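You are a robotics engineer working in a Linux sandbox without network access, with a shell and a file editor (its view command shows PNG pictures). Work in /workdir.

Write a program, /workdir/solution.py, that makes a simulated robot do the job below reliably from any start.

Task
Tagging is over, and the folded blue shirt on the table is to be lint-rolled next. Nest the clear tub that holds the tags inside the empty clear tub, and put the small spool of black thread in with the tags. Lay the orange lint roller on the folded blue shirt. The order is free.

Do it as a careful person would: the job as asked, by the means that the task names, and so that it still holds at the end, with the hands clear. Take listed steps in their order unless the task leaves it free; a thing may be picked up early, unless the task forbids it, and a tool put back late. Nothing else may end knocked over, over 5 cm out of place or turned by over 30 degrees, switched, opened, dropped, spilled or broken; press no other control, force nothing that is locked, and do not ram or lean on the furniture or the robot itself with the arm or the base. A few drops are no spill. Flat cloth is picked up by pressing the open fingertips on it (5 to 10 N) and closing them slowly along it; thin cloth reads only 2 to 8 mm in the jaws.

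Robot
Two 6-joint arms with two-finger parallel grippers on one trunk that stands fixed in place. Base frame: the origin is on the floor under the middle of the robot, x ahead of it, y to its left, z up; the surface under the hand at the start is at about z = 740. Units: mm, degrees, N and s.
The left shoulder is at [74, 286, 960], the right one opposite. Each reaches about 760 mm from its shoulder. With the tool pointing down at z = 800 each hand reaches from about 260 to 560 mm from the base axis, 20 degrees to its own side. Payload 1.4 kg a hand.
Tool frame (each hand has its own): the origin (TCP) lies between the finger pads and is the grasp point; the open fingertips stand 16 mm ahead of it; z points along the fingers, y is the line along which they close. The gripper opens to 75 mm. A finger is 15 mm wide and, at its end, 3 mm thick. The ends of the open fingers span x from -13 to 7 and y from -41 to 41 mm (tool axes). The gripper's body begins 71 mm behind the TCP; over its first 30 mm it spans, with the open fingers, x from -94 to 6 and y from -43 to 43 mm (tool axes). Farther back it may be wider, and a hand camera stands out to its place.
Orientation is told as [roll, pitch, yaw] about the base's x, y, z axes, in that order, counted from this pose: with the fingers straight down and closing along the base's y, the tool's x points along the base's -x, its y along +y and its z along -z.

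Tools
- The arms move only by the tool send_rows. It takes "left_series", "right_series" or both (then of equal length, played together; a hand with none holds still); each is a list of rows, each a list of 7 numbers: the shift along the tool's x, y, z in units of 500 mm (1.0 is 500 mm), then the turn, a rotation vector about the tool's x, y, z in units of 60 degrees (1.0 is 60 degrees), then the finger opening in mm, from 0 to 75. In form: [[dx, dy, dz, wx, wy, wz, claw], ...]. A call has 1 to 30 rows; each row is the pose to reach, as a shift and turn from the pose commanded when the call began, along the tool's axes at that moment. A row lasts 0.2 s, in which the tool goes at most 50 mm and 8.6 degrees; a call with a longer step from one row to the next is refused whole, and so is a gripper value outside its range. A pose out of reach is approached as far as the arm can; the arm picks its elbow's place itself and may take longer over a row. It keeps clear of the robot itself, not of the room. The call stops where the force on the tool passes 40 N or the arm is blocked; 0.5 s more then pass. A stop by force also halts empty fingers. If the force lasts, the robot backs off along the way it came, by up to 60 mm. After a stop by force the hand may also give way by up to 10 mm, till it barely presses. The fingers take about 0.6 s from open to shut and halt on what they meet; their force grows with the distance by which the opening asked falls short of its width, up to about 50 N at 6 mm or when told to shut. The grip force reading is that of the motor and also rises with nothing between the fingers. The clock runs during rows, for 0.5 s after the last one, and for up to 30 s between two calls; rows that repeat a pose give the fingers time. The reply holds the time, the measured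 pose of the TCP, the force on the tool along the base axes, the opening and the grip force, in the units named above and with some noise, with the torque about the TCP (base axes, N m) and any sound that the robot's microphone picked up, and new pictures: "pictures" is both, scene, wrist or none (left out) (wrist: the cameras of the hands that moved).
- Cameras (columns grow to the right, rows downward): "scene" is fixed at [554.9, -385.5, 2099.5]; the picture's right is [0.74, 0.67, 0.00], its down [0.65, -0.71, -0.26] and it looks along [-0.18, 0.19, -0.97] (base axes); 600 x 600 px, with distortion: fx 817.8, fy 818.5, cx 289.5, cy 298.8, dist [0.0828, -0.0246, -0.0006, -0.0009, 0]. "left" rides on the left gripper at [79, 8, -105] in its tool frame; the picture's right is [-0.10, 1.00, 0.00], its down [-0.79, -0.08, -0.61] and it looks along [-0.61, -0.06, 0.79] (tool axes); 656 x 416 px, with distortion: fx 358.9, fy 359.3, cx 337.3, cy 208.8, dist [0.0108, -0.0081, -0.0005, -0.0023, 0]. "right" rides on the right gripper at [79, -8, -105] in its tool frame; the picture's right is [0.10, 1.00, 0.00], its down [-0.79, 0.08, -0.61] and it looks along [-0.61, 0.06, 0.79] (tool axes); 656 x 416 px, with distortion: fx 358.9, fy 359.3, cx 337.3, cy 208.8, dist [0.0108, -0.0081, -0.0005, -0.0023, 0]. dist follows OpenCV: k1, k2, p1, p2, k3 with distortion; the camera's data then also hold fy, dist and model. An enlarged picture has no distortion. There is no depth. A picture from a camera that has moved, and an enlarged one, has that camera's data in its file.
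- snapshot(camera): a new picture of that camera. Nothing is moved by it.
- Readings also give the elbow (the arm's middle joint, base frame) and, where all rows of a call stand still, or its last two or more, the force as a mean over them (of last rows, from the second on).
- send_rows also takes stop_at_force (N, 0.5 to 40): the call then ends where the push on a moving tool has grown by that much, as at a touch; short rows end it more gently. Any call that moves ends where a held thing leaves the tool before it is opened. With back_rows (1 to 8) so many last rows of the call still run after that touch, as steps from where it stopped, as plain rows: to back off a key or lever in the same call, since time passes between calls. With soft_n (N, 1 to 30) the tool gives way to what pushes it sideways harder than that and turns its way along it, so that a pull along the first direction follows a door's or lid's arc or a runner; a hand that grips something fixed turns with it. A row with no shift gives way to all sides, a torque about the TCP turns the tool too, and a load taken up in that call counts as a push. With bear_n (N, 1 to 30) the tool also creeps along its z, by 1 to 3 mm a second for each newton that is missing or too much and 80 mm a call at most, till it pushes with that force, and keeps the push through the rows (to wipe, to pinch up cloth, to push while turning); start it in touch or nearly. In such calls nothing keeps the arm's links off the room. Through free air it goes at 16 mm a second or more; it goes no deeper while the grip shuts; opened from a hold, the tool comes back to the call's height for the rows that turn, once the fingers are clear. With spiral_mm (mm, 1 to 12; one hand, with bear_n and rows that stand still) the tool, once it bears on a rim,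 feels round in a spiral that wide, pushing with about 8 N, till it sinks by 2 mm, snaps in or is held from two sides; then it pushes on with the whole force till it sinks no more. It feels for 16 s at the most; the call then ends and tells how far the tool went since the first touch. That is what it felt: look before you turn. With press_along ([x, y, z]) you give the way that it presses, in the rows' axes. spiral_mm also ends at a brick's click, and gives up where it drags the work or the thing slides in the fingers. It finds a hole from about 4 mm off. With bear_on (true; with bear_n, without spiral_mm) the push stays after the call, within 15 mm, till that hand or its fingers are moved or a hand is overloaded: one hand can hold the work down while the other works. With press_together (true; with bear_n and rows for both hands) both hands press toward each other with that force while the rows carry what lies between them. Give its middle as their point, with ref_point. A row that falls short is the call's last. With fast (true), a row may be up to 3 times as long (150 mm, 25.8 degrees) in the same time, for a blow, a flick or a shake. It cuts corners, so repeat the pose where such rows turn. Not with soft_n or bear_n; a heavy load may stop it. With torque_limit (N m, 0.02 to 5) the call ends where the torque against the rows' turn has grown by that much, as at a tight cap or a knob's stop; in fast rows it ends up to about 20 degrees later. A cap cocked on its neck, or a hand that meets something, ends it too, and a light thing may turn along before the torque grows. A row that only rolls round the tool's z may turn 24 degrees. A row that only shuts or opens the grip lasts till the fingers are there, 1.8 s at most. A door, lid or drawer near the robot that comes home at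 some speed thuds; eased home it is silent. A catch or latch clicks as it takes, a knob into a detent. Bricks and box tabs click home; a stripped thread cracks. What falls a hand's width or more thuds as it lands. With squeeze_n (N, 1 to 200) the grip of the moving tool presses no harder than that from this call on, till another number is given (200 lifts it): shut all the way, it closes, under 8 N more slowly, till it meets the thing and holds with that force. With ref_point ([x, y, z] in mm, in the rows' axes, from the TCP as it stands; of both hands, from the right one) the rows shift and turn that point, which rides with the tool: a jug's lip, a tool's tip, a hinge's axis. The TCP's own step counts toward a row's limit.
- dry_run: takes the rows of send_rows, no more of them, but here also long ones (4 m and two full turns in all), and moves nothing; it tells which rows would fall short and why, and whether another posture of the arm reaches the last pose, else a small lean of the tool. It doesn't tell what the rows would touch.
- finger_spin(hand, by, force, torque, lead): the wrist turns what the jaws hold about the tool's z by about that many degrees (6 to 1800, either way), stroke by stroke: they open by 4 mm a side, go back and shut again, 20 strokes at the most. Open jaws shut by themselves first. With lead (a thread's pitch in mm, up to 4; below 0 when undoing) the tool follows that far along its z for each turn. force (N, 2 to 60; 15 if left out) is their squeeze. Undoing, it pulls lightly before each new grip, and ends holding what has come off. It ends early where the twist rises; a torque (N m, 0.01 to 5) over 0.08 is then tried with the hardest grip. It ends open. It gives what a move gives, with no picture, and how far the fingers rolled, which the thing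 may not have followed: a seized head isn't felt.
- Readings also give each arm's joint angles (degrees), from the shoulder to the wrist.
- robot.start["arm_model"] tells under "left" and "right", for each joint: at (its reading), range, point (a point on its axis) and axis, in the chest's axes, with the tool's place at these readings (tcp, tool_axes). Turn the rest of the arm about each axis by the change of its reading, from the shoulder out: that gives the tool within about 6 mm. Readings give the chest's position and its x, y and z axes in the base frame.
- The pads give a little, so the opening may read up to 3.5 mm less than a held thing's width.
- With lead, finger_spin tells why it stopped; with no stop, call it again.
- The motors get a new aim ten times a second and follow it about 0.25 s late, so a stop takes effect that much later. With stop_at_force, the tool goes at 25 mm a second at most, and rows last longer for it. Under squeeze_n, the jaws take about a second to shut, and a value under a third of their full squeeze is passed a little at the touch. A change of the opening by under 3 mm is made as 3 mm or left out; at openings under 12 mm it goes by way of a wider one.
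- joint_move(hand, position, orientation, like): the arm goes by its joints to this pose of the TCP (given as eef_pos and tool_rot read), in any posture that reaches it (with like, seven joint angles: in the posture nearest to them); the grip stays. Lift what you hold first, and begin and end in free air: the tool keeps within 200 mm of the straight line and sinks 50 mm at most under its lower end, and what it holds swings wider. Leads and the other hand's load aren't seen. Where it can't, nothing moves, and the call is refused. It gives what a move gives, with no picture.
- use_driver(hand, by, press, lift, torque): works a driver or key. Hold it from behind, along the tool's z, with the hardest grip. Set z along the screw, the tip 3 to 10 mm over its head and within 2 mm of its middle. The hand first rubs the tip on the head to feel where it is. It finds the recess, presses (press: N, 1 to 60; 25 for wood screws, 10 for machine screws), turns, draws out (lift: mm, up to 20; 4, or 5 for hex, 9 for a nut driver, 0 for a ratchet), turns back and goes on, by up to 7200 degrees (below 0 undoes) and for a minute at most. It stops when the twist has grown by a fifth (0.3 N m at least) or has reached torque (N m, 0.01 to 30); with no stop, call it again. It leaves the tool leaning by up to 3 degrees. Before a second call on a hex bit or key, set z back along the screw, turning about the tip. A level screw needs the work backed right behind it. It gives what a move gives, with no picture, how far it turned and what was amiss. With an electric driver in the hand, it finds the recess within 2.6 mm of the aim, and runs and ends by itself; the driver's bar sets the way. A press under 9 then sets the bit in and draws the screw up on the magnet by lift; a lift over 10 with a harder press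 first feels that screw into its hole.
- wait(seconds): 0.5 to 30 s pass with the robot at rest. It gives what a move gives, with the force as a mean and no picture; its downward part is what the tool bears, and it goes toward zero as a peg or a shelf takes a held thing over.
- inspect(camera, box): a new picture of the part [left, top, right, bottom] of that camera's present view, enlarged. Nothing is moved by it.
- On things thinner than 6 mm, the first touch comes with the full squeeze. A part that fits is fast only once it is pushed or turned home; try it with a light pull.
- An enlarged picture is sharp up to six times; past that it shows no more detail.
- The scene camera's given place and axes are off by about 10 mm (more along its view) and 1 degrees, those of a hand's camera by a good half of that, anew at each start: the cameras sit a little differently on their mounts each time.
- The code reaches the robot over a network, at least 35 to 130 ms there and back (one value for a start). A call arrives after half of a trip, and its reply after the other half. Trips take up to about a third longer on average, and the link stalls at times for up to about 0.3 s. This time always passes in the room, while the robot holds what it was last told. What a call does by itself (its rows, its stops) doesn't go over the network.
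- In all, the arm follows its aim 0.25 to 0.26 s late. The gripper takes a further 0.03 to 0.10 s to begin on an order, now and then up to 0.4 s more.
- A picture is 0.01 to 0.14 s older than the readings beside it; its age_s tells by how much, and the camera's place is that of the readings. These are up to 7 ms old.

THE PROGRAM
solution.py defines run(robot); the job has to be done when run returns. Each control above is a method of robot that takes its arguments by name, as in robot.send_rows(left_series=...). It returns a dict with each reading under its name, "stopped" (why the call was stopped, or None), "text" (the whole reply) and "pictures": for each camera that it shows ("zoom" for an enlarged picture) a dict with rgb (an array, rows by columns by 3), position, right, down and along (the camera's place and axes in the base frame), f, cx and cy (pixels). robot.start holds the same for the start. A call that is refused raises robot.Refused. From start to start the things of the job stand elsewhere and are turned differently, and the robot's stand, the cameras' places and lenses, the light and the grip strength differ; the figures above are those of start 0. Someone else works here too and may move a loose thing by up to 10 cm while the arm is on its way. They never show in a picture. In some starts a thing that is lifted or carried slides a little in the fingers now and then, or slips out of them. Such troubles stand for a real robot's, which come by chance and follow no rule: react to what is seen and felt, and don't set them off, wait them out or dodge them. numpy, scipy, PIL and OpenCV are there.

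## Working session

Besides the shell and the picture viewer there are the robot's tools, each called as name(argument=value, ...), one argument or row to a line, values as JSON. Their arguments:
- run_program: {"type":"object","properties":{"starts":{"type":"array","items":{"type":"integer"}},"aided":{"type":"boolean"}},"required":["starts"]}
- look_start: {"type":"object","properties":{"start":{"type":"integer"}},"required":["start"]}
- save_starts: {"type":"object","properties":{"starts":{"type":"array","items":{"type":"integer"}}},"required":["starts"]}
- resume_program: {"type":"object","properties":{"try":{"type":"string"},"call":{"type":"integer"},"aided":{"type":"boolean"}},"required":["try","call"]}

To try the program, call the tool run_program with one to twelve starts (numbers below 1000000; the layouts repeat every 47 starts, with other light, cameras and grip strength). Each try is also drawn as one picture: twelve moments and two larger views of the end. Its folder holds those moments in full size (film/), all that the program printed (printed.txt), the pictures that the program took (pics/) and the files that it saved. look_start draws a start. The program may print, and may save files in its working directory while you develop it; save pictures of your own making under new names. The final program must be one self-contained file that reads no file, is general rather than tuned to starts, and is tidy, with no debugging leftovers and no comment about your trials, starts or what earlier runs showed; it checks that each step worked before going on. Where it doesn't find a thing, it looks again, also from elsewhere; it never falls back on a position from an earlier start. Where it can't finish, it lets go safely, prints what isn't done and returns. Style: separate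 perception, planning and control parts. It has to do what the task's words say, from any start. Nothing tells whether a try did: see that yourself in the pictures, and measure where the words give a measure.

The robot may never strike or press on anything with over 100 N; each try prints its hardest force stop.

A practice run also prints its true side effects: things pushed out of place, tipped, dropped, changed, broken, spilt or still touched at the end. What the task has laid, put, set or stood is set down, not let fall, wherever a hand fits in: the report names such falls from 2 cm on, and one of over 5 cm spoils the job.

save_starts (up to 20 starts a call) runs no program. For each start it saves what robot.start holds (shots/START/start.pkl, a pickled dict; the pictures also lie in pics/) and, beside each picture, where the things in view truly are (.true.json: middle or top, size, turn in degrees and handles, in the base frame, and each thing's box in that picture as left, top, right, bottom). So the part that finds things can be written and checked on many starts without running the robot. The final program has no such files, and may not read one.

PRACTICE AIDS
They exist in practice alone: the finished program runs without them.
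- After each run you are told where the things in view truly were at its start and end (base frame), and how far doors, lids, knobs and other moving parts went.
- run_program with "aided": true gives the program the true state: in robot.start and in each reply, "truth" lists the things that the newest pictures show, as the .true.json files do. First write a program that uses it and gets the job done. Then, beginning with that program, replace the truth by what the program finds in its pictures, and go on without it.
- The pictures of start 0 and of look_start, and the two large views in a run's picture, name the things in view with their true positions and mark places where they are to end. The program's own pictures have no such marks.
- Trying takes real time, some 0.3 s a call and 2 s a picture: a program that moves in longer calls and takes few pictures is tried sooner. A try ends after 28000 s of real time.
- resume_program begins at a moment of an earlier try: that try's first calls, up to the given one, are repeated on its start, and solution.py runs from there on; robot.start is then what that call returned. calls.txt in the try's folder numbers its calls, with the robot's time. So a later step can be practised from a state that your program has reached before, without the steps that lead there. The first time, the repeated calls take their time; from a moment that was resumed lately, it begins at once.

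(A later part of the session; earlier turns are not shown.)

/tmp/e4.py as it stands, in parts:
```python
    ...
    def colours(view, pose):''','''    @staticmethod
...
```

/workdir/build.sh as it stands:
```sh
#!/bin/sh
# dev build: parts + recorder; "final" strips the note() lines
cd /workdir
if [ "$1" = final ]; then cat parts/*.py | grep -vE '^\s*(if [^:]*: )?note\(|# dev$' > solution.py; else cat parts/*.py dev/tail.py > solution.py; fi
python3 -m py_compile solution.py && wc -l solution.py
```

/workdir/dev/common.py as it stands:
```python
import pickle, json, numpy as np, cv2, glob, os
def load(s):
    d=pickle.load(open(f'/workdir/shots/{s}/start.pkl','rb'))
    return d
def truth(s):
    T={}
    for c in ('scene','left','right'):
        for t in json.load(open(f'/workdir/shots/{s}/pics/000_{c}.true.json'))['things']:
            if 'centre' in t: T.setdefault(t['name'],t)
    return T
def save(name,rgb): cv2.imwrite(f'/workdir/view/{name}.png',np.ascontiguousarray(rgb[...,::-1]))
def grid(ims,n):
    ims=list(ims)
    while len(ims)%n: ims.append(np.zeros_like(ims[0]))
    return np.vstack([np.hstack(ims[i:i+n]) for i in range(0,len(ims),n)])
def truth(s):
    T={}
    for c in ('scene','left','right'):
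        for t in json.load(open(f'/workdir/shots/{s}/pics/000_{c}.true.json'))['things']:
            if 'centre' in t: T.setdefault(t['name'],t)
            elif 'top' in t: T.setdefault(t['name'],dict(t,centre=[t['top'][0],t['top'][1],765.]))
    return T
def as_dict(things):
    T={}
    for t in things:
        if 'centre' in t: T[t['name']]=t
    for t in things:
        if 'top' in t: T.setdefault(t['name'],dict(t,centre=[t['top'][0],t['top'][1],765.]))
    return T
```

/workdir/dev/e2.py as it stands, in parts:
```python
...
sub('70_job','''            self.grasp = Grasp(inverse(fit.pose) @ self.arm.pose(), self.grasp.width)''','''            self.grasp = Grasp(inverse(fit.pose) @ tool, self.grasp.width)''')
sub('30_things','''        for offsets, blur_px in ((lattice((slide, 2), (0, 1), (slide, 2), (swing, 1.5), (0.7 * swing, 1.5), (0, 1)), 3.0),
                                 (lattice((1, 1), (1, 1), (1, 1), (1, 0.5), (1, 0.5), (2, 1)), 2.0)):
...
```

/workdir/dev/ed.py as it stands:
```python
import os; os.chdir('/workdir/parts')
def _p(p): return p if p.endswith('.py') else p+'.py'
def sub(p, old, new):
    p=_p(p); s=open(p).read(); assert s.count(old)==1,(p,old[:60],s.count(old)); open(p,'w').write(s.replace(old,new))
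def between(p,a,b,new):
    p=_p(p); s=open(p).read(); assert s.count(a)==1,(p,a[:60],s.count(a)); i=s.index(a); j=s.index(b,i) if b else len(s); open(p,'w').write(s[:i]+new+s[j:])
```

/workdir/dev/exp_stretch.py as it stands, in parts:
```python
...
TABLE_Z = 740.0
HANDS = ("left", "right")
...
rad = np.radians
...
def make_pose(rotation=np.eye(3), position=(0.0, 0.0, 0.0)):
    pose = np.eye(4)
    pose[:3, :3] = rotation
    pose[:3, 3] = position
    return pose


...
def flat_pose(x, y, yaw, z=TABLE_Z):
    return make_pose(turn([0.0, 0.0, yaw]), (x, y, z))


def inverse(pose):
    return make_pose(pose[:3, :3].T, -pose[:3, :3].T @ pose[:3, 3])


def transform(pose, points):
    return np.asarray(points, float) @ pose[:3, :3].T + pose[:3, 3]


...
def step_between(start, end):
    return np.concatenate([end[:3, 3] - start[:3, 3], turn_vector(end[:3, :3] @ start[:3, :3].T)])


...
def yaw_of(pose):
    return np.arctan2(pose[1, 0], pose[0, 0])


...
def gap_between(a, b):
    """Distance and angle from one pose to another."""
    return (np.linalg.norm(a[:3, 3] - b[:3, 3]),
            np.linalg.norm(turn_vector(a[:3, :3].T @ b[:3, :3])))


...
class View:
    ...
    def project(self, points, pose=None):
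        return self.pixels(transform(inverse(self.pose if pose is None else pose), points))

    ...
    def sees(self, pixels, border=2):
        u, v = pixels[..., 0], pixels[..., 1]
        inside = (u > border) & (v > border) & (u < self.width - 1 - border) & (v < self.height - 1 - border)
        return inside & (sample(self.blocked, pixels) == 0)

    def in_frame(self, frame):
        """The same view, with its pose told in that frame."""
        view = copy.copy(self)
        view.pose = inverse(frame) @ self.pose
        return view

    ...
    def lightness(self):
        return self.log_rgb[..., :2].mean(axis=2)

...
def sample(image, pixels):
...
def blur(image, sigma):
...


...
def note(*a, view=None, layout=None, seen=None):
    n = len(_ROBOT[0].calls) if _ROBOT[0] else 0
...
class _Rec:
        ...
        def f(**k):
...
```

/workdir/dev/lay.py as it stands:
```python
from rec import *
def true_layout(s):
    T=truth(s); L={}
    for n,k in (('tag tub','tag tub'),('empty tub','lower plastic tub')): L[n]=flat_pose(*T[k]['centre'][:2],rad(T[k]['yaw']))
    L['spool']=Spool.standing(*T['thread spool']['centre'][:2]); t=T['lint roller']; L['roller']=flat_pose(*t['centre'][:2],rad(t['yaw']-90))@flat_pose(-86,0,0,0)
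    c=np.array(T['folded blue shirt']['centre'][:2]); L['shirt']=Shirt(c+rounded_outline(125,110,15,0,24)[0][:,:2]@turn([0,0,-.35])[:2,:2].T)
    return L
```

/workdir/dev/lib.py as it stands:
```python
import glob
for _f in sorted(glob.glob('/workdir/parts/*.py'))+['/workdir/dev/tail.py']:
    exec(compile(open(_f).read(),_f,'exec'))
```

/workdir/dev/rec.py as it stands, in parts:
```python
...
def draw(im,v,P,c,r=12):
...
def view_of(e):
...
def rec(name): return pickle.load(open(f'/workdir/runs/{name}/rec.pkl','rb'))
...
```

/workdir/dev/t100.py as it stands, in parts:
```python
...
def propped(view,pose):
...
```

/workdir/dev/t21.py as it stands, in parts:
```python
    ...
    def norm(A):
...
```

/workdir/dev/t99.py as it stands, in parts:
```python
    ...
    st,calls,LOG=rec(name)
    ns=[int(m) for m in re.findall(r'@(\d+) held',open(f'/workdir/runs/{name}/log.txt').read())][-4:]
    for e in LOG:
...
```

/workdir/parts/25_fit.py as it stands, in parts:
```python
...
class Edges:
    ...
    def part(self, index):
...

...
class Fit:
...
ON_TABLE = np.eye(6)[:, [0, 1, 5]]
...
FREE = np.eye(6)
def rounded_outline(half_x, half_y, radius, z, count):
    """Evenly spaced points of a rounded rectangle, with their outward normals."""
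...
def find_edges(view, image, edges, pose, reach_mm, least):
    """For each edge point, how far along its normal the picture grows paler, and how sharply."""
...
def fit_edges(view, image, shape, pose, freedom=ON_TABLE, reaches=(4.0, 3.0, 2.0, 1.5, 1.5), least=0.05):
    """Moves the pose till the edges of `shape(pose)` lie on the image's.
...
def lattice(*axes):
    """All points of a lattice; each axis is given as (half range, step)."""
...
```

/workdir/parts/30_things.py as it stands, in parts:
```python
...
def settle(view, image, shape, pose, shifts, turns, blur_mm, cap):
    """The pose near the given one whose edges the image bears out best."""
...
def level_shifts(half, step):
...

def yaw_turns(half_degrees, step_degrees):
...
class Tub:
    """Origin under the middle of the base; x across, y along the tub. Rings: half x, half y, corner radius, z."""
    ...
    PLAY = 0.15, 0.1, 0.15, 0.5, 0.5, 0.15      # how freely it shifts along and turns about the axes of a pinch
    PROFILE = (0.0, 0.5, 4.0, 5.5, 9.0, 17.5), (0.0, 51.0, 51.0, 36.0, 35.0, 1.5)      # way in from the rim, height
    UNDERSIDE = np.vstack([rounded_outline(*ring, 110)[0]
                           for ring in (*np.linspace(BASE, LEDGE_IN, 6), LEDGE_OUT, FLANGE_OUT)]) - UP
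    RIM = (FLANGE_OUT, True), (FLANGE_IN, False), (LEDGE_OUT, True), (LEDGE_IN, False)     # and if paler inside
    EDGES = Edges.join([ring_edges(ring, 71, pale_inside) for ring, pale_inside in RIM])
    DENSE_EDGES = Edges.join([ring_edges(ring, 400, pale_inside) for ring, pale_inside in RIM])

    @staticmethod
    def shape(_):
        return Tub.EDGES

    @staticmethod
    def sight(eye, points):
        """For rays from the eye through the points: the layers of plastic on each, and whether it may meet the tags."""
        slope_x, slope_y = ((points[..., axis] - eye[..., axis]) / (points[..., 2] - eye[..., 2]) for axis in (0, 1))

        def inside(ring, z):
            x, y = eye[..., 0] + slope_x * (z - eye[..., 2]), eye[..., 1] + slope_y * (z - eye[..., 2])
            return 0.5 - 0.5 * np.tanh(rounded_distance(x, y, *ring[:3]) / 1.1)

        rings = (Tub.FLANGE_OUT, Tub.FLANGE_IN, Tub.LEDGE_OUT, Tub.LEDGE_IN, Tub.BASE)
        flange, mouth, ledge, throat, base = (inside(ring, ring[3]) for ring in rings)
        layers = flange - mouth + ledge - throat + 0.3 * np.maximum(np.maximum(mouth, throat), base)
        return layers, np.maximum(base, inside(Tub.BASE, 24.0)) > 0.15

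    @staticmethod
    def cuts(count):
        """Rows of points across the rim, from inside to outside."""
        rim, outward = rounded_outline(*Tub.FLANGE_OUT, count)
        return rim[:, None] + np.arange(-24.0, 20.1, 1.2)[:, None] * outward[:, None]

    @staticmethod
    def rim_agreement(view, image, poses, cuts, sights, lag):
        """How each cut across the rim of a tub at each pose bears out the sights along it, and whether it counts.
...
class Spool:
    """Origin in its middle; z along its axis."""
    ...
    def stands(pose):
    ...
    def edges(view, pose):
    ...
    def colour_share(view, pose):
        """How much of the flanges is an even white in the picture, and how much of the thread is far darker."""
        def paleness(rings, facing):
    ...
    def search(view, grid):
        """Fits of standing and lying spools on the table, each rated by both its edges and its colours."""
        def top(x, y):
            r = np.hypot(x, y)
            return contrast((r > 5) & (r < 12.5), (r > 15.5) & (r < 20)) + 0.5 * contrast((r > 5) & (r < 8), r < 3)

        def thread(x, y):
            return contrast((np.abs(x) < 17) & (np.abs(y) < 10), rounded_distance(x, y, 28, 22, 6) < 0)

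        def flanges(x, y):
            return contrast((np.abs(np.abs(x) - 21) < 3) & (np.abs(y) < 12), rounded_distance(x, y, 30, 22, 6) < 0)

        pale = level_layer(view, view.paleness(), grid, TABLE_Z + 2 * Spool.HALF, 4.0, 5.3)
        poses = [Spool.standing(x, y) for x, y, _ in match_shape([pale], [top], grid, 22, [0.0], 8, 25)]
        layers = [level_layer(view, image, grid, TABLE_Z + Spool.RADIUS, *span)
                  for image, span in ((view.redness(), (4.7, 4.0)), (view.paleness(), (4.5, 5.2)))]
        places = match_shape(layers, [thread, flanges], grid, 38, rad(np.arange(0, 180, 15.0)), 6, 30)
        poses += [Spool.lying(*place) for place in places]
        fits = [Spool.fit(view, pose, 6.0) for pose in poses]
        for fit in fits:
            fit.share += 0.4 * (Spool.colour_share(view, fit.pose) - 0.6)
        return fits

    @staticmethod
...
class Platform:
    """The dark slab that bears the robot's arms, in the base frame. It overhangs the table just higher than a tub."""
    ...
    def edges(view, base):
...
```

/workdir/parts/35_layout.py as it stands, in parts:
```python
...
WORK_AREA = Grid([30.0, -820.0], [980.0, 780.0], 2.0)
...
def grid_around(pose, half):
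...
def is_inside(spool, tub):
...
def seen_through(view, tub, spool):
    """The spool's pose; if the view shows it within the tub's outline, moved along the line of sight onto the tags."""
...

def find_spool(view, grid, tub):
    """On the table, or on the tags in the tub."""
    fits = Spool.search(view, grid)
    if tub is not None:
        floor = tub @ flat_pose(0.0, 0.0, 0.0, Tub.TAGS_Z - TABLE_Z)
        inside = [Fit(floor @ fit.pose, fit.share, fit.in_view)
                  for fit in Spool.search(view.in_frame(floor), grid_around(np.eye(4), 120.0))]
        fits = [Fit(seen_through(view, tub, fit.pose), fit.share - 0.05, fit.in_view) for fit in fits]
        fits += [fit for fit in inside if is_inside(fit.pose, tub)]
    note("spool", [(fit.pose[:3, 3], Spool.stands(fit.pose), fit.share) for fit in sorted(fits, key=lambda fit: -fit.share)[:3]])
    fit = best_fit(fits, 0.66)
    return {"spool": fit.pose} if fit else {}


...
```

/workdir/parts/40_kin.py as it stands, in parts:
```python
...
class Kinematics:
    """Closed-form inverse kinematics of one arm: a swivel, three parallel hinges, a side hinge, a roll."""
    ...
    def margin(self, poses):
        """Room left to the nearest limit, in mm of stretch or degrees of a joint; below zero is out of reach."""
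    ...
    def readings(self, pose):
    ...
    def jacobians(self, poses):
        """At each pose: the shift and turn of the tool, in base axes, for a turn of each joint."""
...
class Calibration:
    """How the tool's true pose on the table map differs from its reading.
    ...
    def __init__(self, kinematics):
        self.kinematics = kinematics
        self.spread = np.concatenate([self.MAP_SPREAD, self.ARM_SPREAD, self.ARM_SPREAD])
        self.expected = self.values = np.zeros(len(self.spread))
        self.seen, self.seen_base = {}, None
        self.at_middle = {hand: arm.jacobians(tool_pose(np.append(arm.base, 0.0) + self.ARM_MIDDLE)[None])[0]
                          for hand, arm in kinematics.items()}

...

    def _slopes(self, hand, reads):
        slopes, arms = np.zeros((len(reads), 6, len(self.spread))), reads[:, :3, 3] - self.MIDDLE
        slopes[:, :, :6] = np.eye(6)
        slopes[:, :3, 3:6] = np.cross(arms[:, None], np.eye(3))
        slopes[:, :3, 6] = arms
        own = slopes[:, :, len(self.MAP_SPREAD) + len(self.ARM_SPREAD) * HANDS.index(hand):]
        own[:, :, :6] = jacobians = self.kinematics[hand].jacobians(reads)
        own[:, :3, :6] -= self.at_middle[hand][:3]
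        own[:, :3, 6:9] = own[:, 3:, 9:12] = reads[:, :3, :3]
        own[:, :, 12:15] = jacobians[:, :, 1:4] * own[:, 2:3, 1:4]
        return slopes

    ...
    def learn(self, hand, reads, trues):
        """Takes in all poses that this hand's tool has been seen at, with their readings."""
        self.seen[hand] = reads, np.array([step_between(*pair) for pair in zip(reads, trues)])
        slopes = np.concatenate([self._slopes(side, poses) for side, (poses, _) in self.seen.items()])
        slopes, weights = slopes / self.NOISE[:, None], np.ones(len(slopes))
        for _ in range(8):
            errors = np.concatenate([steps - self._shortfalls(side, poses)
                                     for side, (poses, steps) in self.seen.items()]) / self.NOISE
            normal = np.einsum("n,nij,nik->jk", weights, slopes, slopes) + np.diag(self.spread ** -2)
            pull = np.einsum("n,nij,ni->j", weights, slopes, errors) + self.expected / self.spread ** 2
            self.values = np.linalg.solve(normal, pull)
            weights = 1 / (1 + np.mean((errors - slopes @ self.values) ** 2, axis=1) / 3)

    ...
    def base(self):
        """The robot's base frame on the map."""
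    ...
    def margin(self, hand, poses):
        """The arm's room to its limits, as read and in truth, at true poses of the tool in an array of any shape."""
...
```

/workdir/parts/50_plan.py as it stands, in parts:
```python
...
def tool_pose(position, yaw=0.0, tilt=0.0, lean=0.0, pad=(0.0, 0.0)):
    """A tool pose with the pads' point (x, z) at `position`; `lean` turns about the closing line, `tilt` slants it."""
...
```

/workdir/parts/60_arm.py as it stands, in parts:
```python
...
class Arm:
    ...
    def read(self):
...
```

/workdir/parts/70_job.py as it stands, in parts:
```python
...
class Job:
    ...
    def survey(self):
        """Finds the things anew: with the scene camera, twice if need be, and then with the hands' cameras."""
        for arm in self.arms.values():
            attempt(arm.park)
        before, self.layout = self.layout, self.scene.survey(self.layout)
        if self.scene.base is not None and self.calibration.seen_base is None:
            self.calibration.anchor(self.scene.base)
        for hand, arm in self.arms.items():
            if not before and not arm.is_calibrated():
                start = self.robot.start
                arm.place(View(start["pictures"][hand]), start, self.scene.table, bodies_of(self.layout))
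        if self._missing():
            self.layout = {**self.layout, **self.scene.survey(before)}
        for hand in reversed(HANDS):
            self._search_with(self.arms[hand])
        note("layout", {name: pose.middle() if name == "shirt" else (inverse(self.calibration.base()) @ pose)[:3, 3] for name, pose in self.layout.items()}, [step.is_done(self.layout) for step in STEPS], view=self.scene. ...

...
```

```bash
cd /workdir/dev; python3 - <<'E'
from ed import *
between('30_things','''    @staticmethod
    def fit(view, pose, span):
        def shape(at):
            return Spool.edges(view, at)
''','''    @staticmethod
    def search(view, grid):
        """Fits of standing''','''    @staticmethod
    def fit(view, pose, span, propped=False):
        """Fits a spool on the table; a propped one rests on something uneven, at any slant near the given one."""
        def shape(at):
            return Spool.edges(view, at)

        image, freedom = view.paleness(), ON_TABLE
        turns = yaw_turns(0, 1) if Spool.stands(pose) else yaw_turns(12, 4)
        if propped:
            turns, freedom = rad(lattice((30, 10), (30, 10), (0, 1))), FREE * [1.0, 1.0, 0.3, 1.0, 1.0, 1.0]
        pose = settle(view, image, shape, pose, level_shifts(span, 1.0), turns, 0.8, 0.4)
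        return fit_edges(view, blur(image, 0.7), shape, pose, freedom, (2.0, 1.5, 1.5, 1.0), 0.12)

    @staticmethod
    def rated(view, fit):
        """The fit, rated by its colours as well as its edges."""
        return Fit(fit.pose, fit.share + 0.4 * (Spool.colour_share(view, fit.pose) - 0.6), fit.in_view)

''')
sub('30_things','''        """Fits of standing and lying spools on the table, each rated by both its edges and its colours."""''','''        """Rated fits of standing and lying spools on the table, the best first."""''')
sub('30_things','''        fits = [Spool.fit(view, pose, 6.0) for pose in poses]
        for fit in fits:
            fit.share += 0.4 * (Spool.colour_share(view, fit.pose) - 0.6)
        return fits
''','''        return sorted((Spool.rated(view, Spool.fit(view, pose, 6.0)) for pose in poses), key=lambda fit: -fit.share)
''')
between('35_layout','''def find_spool(view, grid, tub):''','''    note("spool",''','''def spools_on_tags(view, tub):
    """The likeliest fits of a spool on the tags in the tub, both level and propped."""
    floor = tub @ flat_pose(0.0, 0.0, 0.0, Tub.TAGS_Z - TABLE_Z)
    view = view.in_frame(floor)
    fits = [fit for fit in Spool.search(view, grid_around(np.eye(4), 120.0)) if is_inside(floor @ fit.pose, tub)][:3]
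    fits += [Spool.rated(view, Spool.fit(view, fit.pose, 6.0, propped=True)) for fit in fits]
    return [Fit(floor @ fit.pose, fit.share, fit.in_view) for fit in fits]


def find_spool(view, grid, tub):
    """On the table or in the tub; there it takes more proof, as white string on black tags looks much like it."""
    fits = Spool.search(view, grid)
    if tub is not None:
        fits = [Fit(seen_through(view, tub, fit.pose), fit.share - 0.05, fit.in_view) for fit in fits]
        fits += spools_on_tags(view, tub)
        for fit in fits:
            fit.share -= 0.08 * is_inside(fit.pose, tub)
''')
E
cd /workdir; cat > dev/t101.py <<'E'
from rec import *
import glob,io
from multiprocessing import Pool
import lib
def one(name):
    st,calls,LOG=rec(name); out=[]; es=[e for e in LOG if e['kind']=='layout']
    for e in (es[0],es[1],es[-1]):
        L=e['layout']; f=find_spool(view_of(e),WORK_AREA,L.get('tag tub')).get('spool')
        d=None if f is None or 'spool' not in L else round(gap_between(f,L['spool'])[0])
        if d is None or d>4: out.append((name,e['n'],d,f is not None and is_inside(f,L['tag tub'])))
    return out
if __name__=='__main__':
    sys.stdout=open('/dev/null','w')
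    R=sum(Pool(2).map(one,[f.split('/')[-2] for f in sorted(glob.glob('/workdir/runs/03[01]*/rec.pkl'))],1),[])
    print(R,file=sys.stderr)
E
cd dev; time python3 t101.py; cd ..; ./build.sh
```

```text
2679 solution.py[('030_start156', 254, None, False), ('030_start160', 131, 7, np.True_), ('030_start163', 134, 7, np.True_), ('031_start171', 235, None, np.True_), ('031_start172', 127, 7, np.True_), ('031_start173', 133, 8, np.True_)]

real	5m18.762s
user	10m15.502s
sys	0m15.204s
```

```bash
cd /workdir/dev; python3 - <<'E'
from lay import *
for s in (0,3,30):
    st=load(s); C=Calibration({h:Kinematics(st,h) for h in HANDS})
    for h,side in (('left',1),('right',-1)):
        print(s,h,C.kinematics[h].base.round(),[[round(float(C.margin(h,tool_pose(np.append(C.kinematics[h].base+d*np.array([np.cos(side*b),np.sin(side*b)]),930.),side*b)[None])[0])) for d in (260,330,350,370,400)] for b in rad([-10,-45,25])])
E
```

```text
0 left [ 60. 300.] [[23, 19, 17, 15, 9], [23, 19, 17, 15, 9], [23, 19, 17, 15, 9]]
0 right [  60. -300.] [[23, 19, 17, 15, 9], [23, 19, 17, 15, 9], [23, 19, 17, 15, 9]]
3 left [ 60. 300.] [[23, 19, 17, 15, 9], [23, 19, 17, 15, 9], [23, 19, 17, 15, 9]]
3 right [  60. -300.] [[23, 19, 17, 15, 10], [23, 19, 17, 15, 10], [23, 19, 17, 15, 10]]
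30 left [ 60. 300.] [[23, 19, 17, 15, 10], [23, 19, 17, 15, 10], [23, 19, 17, 15, 10]]
30 right [  60. -300.] [[23, 19, 17, 15, 10], [23, 19, 17, 15, 10], [23, 19, 17, 15, 10]]
```

```bash
cd /workdir; grep -h " platform " runs/0[23]*/log.txt | cut -d' ' -f3- | sort -k4 -n | head -8; grep -E "platform|look" runs/031_start171/log.txt | head -14; sed -n '/^class Platform/,$p' parts/30_things.py; grep -c refused runs/0[23]*/log.txt | grep -v ":0"; cat > dev/t102.py <<'E'
from rec import *
ims=[]
for name in ('031_start171','031_start165'):
    st,calls,LOG=rec(name); e=[e for e in LOG if e['kind']=='layout'][0]; v=view_of(e); im=v.rgb.copy()
    b=Platform.search(v)
    for B,c in ((b,(255,0,0)),(np.eye(4),(0,255,0))):
        P=rounded_outline(*Platform.HALF,1.,Platform.TOP,300)[0]+[*Platform.MIDDLE,0]
        draw(im,v,transform(B,P),c,30)
    ims.append(cv2.resize(im,(760,760),interpolation=cv2.INTER_AREA))
save('a',grid(ims,2))
E
cd dev; python3 t102.py
```

```text
[-25.3 -13.2] -0.62 0.39 1.00 41
[-14.9 15.8] -0.29 0.41 1.00 29
[-38.4 -10.3] 0.96 0.42 1.00 35
[-28.6 2.5] 0.14 0.44 0.92 30
[-1.7 16.6] -0.55 0.47 0.82 32
[32.1 3.4] 0.43 0.47 0.93 36
[5.0 -5.0] 0.47 0.47 0.83 41
[-4.6 -1.6] -1.02 0.48 0.93 48
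@11 platform [66.4 -19.6] 0.09 0.48 1.00 39
@11 look left 0.89 [-62.4 0.2 2.1] 2.23 left 53.3 1
@11 look right 0.92 [-57.4 -0.5 8.0] 2.87 left 13.5 1
@15 look right 0.80 [-27.1 4.2 17.7] 1.58 left 28.0 2
@19 look right 0.82 [-23.3 4.0 12.2] 1.18 left 20.9 3
@23 look right 0.75 [-24.7 2.6 10.4] 0.81 left 9.0 4
@29 look right 0.77 [-7.0 6.8 -0.4] 1.12 left 5.5 5
@33 look right 0.67 [-7.6 4.0 0.4] 0.69 left 4.7 6
@42 look right 0.76 [-5.3 0.6 0.4] 0.13 left 2.85 6
@43 lookout [0.0 -30.0 12.0]
@47 look right 0.91 [-5.4 2.3 -19.3] 1.48 left 7.3 6
@48 look scene
@69 look left 0.83 [-15.7 -10.7 -4.2] 1.04 left 7.7 2
@73 look left 0.87 [-7.7 2.5 -8.9] 1.21 left 2.53 3
class Platform:
    """The dark slab that bears the robot's arms, in the base frame. It overhangs the table just higher than a tub."""

    MIDDLE, HALF, BOTTOM, TOP = np.array([41.5, 0.0]), np.array([120.5, 433.0]), 795.0, 860.0

    @staticmethod
    def edges(view, base):
        eye, parts = eye_in(base, view), []
        corners = Platform.MIDDLE + Platform.HALF * [[1, -1], [1, 1], [-1, 1], [-1, -1]]
        for start, end in zip(corners, np.roll(corners, -1, axis=0)):
            outward = np.cross(unit([*(end - start), 0.0]), UP)
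            z = Platform.BOTTOM if (eye[:2] - start) @ outward[:2] > 0 else Platform.TOP
            parts.append(line_edges(np.array([[*start, z], [*end, z]]), outward, 6.0))
        return Edges.join(parts)

    @staticmethod
    def search(view):
        """The robot's base frame as the slab's outline shows it, or None."""
        def shape(at):
            return Platform.edges(view, at)

        def ends(at):
            edges = shape(at)
            return edges.part(np.abs(edges.paler[:, 1]) > 0.5)

        image = blur(view.lightness(), 0.7)
        base = settle(view, image, shape, np.eye(4), lattice((66, 2), (0, 1), (0, 1)), yaw_turns(3, 0.25), 2.0, 0.3)
        base = settle(view, image, ends, base, lattice((0, 1), (70, 1), (0, 1)), yaw_turns(0, 1), 2.0, 0.3)
        fit = fit_edges(view, image, shape, base, ON_TABLE, (4.0, 3.0, 2.0, 2.0), 0.1)
        ends_found = find_edges(view, image, ends(fit.pose), fit.pose, 5.0, 0.1)[-1].sum()
        note("platform", fit.pose[:2, 3], np.degrees(yaw_of(fit.pose)), fit.share, fit.in_view, ends_found)
        return fit.pose if fit.share > 0.3 and ends_found > 12 else None


@dataclass
class Shirt:
    outline: np.ndarray

    TOP = TABLE_Z + 4.0

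    def depth_of(self, points):
        """How far inside the outline each point lies."""
        outline = self.outline.astype(np.float32)
        return np.array([cv2.pointPolygonTest(outline, (float(x), float(y)), True) for x, y in points[:, :2]])

    def middle(self):
        moments = cv2.moments(self.outline.astype(np.float32))
        return np.array([moments["m10"], moments["m01"]]) / moments["m00"]

    @staticmethod
    def search(view, grid, roller):
        """The large blue patch with dark trim that has the most table round it; the roller may lie across it."""
        cover = np.zeros_like(view.blocked)
        if roller is not None:
            fill_hull(view, cover, transform(roller, Roller.body()))
        layers, seen = grid.render(view, np.dstack([blur(view.log_rgb, 1.5), wood_mask(view), cover]), Shirt.TOP)
        white, green = layers[..., 2] - layers[..., 0], layers[..., 1] - layers[..., 0]
        covered = layers[..., 4] > 0.5
        blue = (seen & ~covered & (white > 0.11) & (green < 0.24)).astype(np.uint8)
        blue = cv2.morphologyEx(blue, cv2.MORPH_OPEN, disc(2))
        count, labels = cv2.connectedComponents(cv2.morphologyEx(blue | covered, cv2.MORPH_CLOSE, disc(14 / grid.step)))
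        best, best_wood = None, 0.3
        for cells in filter(len, (np.argwhere((labels == label) & (blue > 0)) for label in range(1, count))):
            hull = cv2.convexHull(cells[:, ::-1].astype(np.int32))
            if not 25000 < cv2.contourArea(hull) * grid.step ** 2 < 80000:
                continue
            patch = cv2.fillConvexPoly(np.zeros_like(blue), hull, 1)
            around = cv2.dilate(patch, disc(16 / grid.step)) > patch
            wood = float(np.mean(layers[..., 3][around & seen] > 0.5))
            if wood > best_wood and np.mean(white[patch > 0] > 0.38) > 0.03:
                best, best_wood = Shirt(grid.place(hull[:, 0])), wood
        return best
runs/023_start39/log.txt:2
runs/031_start171/log.txt:20
@0 platform [66.4 -19.6] 0.09 0.48 1.00 39
@0 platform [1.3 -8.3] 0.01 0.86 0.89 46
```

View /workdir/view/a.png

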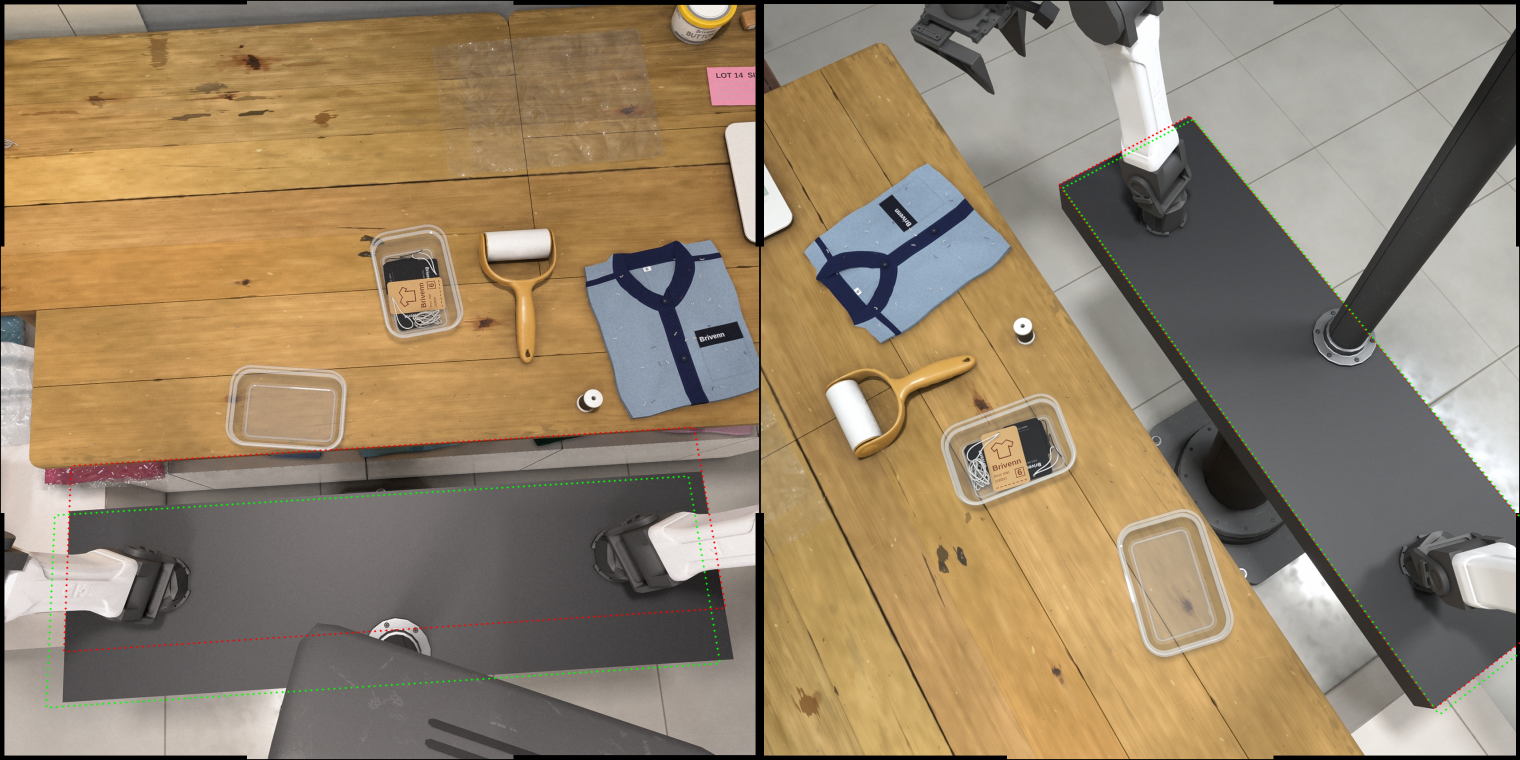

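```bash
cd /workdir; cd dev; python3 - <<'E'
from ed import *
between('30_things','''    @staticmethod
    def search(view):
        """The robot's base frame''','''

@dataclass
class Shirt''','''    @staticmethod
    def evenness(view, image, base):
        """How much of the slab's top near its front is of the same shade as its middle."""
        def shades(x):
            pixels = view.project(transform(base, lattice((10, 5), (400, 10), (0, 1)) + [x, 0.0, Platform.TOP]))
            return sample(image, pixels).mean(), sample(image, pixels).reshape(5, -1), view.sees(pixels).reshape(5, -1)

        (_, front, shown), (_, middle, also_shown) = (shades(Platform.MIDDLE[0] + x) for x in (102.0, 30.0))
        return np.sum((np.abs(front - middle) < 0.2) & shown & also_shown) / max(np.sum(shown & also_shown), 100)

    @staticmethod
    def search(view):
        """The robot's base frame as the slab's outline shows it, or None. The table's edge may look like its front."""
        def shape(at):
            return Platform.edges(view, at)

        def ends(at):
            edges = shape(at)
            return edges.part(np.abs(edges.paler[:, 1]) > 0.5)

        def fit_near(x):
            base = flat_pose(x, 0.0, 0.0, 0.0)
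            base = settle(view, image, shape, base, lattice((16, 2), (0, 1), (0, 1)), yaw_turns(3, 0.25), 2.0, 0.3)
            base = settle(view, image, ends, base, lattice((0, 1), (70, 1), (0, 1)), yaw_turns(0, 1), 2.0, 0.3)
            return fit_edges(view, image, shape, base, ON_TABLE, (4.0, 3.0, 2.0, 2.0), 0.1)

        image = blur(view.lightness(), 0.7)
        fits = [fit_near(x) for x in (-50.0, -17.0, 17.0, 50.0)]
        note("platforms", [(fit.pose[:2, 3], fit.share, Platform.evenness(view, image, fit.pose)) for fit in fits])
        fit = max(fits, key=lambda fit: fit.share + Platform.evenness(view, image, fit.pose))
        ends_found = find_edges(view, image, ends(fit.pose), fit.pose, 5.0, 0.1)[-1].sum()
        note("platform", fit.pose[:2, 3], np.degrees(yaw_of(fit.pose)), fit.share, fit.in_view, ends_found)
        return fit.pose if fit.share > 0.3 and ends_found > 12 else None
''')
sub('30_things','''        def shades(x):
            pixels = view.project(transform(base, lattice((10, 5), (400, 10), (0, 1)) + [x, 0.0, Platform.TOP]))
            return sample(image, pixels).mean(), sample(image, pixels).reshape(5, -1), view.sees(pixels).reshape(5, -1)

        (_, front, shown), (_, middle, also_shown) = (shades(Platform.MIDDLE[0] + x) for x in (102.0, 30.0))
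        return np.sum((np.abs(front - middle) < 0.2) & shown & also_shown) / max(np.sum(shown & also_shown), 100)
''','''        strip = lattice((10, 5), (400, 10), (0, 1)) + [*Platform.MIDDLE, Platform.TOP]
        front, middle = (view.project(transform(base, strip + [x, 0.0, 0.0])) for x in (102.0, 30.0))
        shown = view.sees(front) & view.sees(middle)
        return np.sum(shown & (np.abs(sample(image, front) - sample(image, middle)) < 0.2)) / max(shown.sum(), 100)
''')
E
cat > t103.py <<'E'
from rec import *
import glob,re,io,contextlib
from lay import true_layout
from multiprocessing import Pool
def one(name):
    s=int(name.split('start')[1]); st,calls,LOG=rec(name); e=[e for e in LOG if e['kind']=='layout'][0]; v=view_of(e)
    o=io.StringIO()
    with contextlib.redirect_stdout(o): b=Platform.search(v)
    T=true_layout(s%47); err=None if b is None else np.mean([(inverse(b)@e['layout'][k])[:2,3]-T[k][:2,3] for k in ('tag tub','empty tub') if k in e['layout']],axis=0)
    old=re.search(r'platform \[(.*?)\]',open(f'/workdir/runs/{name}/log.txt').read()).group(1)
    return s,err,old,b,o.getvalue().split('\n')[0]
if __name__=='__main__':
    names={}
    for f in sorted(glob.glob('/workdir/runs/0[123]*/rec.pkl')):
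        n=f.split('/')[-2]
        if n[:3]>='013' and os.path.exists(f.replace('rec.pkl','log.txt')): names[int(n.split('start')[1])]=n
    R=Pool(2).map(one,list(names.values()),1); print(len(R),'sd',np.std([r[1] for r in R if r[1] is not None],axis=0),np.mean([r[1] for r in R if r[1] is not None],axis=0))
    for s,err,old,b,txt in R:
        if err is None or np.abs(err).max()>7 or np.abs(b[:2,3]-np.array(old.split(),float)).max()>2: print(s,err,'old',old,txt)
E
time python3 t103.py
```

```text
71 sd [1.4 2.4] [0.  0.6]
50 None old 10.7 13.3 @0 platforms (([-63.4 -23.7] 0.03 0.75) ([3.9 14.3] 0.12 0.79) ([10.7 13.3] 0.68 0.74) ([48.7 -20.0] 0.06 0.14))
169 [2.4 1.7] old -38.4 -10.3 @0 platforms (([-38.4 -10.3] 0.42 0.75) ([-33.0 -10.1] 0.43 0.76) ([27.2 -9.2] 0.10 0.11) ([62.2 0.5] 0.07 0.09))
171 [0.8 1.1] old 66.4 -19.6 @0 platforms (([-65.0 -18.2] 0.07 0.70) ([4.5 -19.3] 0.52 0.72) ([4.5 -19.3] 0.52 0.72) ([66.4 -19.6] 0.48 0.42))
173 None old -3.5 4.2 @0 platforms (([-47.4 3.9] 0.00 0.81) ([-3.5 4.2] 0.71 0.75) ([-3.5 4.2] 0.72 0.75) ([43.0 3.2] 0.16 0.10))
real	0m15.262s
user	0m24.312s
sys	0m4.659s
```

```bash
cd /workdir; python3 - <<'E'
import glob,re,numpy as np
R=[]
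for f in sorted(glob.glob('/workdir/runs/0[23]*/log.txt')):
    m=re.search(r'look \w+ (0.[6-9]\d) \[(.*?)\]',open(f).read())
    if m: R.append((round(float(np.hypot(*np.array(m.group(2).split(),float)[:2]))),f.split('/')[-2][9:]))
print(sorted(R)[-12:])
E
cd dev; python3 - <<'E'
from ed import *
between('40_kin','''        self.spread = np.concatenate([self.MAP_SPREAD, self.ARM_SPREAD, self.ARM_SPREAD])
        self.expected''','''    def _slopes(''','''        self.spread = self.expected = self.values = self.seen_base = None
        self.seen = {}
        self.at_middle = {hand: arm.jacobians(tool_pose(np.append(arm.base, 0.0) + self.ARM_MIDDLE)[None])[0]
                          for hand, arm in kinematics.items()}
        self.anchor(None)

    def anchor(self, base):
        """Takes in where the robot's base frame is seen to be on the map, or with None that this isn't known."""
        self.seen_base, self.spread = base, np.concatenate([self.MAP_SPREAD, self.ARM_SPREAD, self.ARM_SPREAD])
        self.expected = self.values = np.zeros(len(self.spread))
        if base is not None:
            middle = make_pose(position=self.MIDDLE)
            self.expected[:6] = step_between(middle, base @ middle)
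            self.spread[[0, 1, 5]] = 2.0, 3.0, rad(0.2)

''')
sub('40_kin','''        """Takes in all poses that this hand's tool has been seen at, with their readings."""
''','''        """Takes in all poses that this hand's tool has been seen at, with their readings; they overrule the anchor."""
''')
sub('40_kin','''        slopes, weights = slopes / self.NOISE[:, None], np.ones(len(slopes))
''','''        surprises = np.concatenate([steps for _, steps in self.seen.values()]) - slopes @ self.expected
        if len(surprises) > 1 and np.linalg.norm(surprises[:, :2], axis=1).min() > 30.0:
            self.anchor(None)
        slopes, weights = slopes / self.NOISE[:, None], np.ones(len(slopes))
''')
sub('70_job','''        if self.scene.base is not None and self.calibration.seen_base is None:
''','''        if not self.calibration.seen:
''')
E
cd ..; ./build.sh; sed -n '/^class Calibration/,/def _slopes/p' parts/40_kin.py | tail -24
```

```text
[(12, '37'), (12, '61'), (12, '61'), (13, '108'), (14, '169'), (14, '50'), (16, '162'), (20, '68'), (23, '147'), (23, '158'), (24, '6'), (62, '171')]
2699 solution.py
    MIDDLE, ARM_MIDDLE = np.array([450.0, 0.0, TABLE_Z]), np.array([380.0, 0.0, TABLE_Z + 20.0])
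    NOISE = np.concatenate([[1.0] * 3, rad([0.18] * 3)])
    MAP_SPREAD = np.concatenate([[30.0, 30.0, 1.6], rad([0.6, 0.6, 1.0]), [0.003]])
    ARM_SPREAD = np.concatenate([rad([0.5, 0.8, 0.5, 3.0, 1.4, 2.4]), [1.2, 1.2, 3.3], rad([0.4] * 3),
                                 rad([0.15, 0.05, 0.4]) / 100])

    def __init__(self, kinematics):
        self.kinematics = kinematics
        self.spread = self.expected = self.values = self.seen_base = None
        self.seen = {}
        self.at_middle = {hand: arm.jacobians(tool_pose(np.append(arm.base, 0.0) + self.ARM_MIDDLE)[None])[0]
                          for hand, arm in kinematics.items()}
        self.anchor(None)

    def anchor(self, base):
        """Takes in where the robot's base frame is seen to be on the map, or with None that this isn't known."""
        self.seen_base, self.spread = base, np.concatenate([self.MAP_SPREAD, self.ARM_SPREAD, self.ARM_SPREAD])
        self.expected = self.values = np.zeros(len(self.spread))
        if base is not None:
            middle = make_pose(position=self.MIDDLE)
            self.expected[:6] = step_between(middle, base @ middle)
            self.spread[[0, 1, 5]] = 2.0, 3.0, rad(0.2)

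    def _slopes(self, hand, reads):
```

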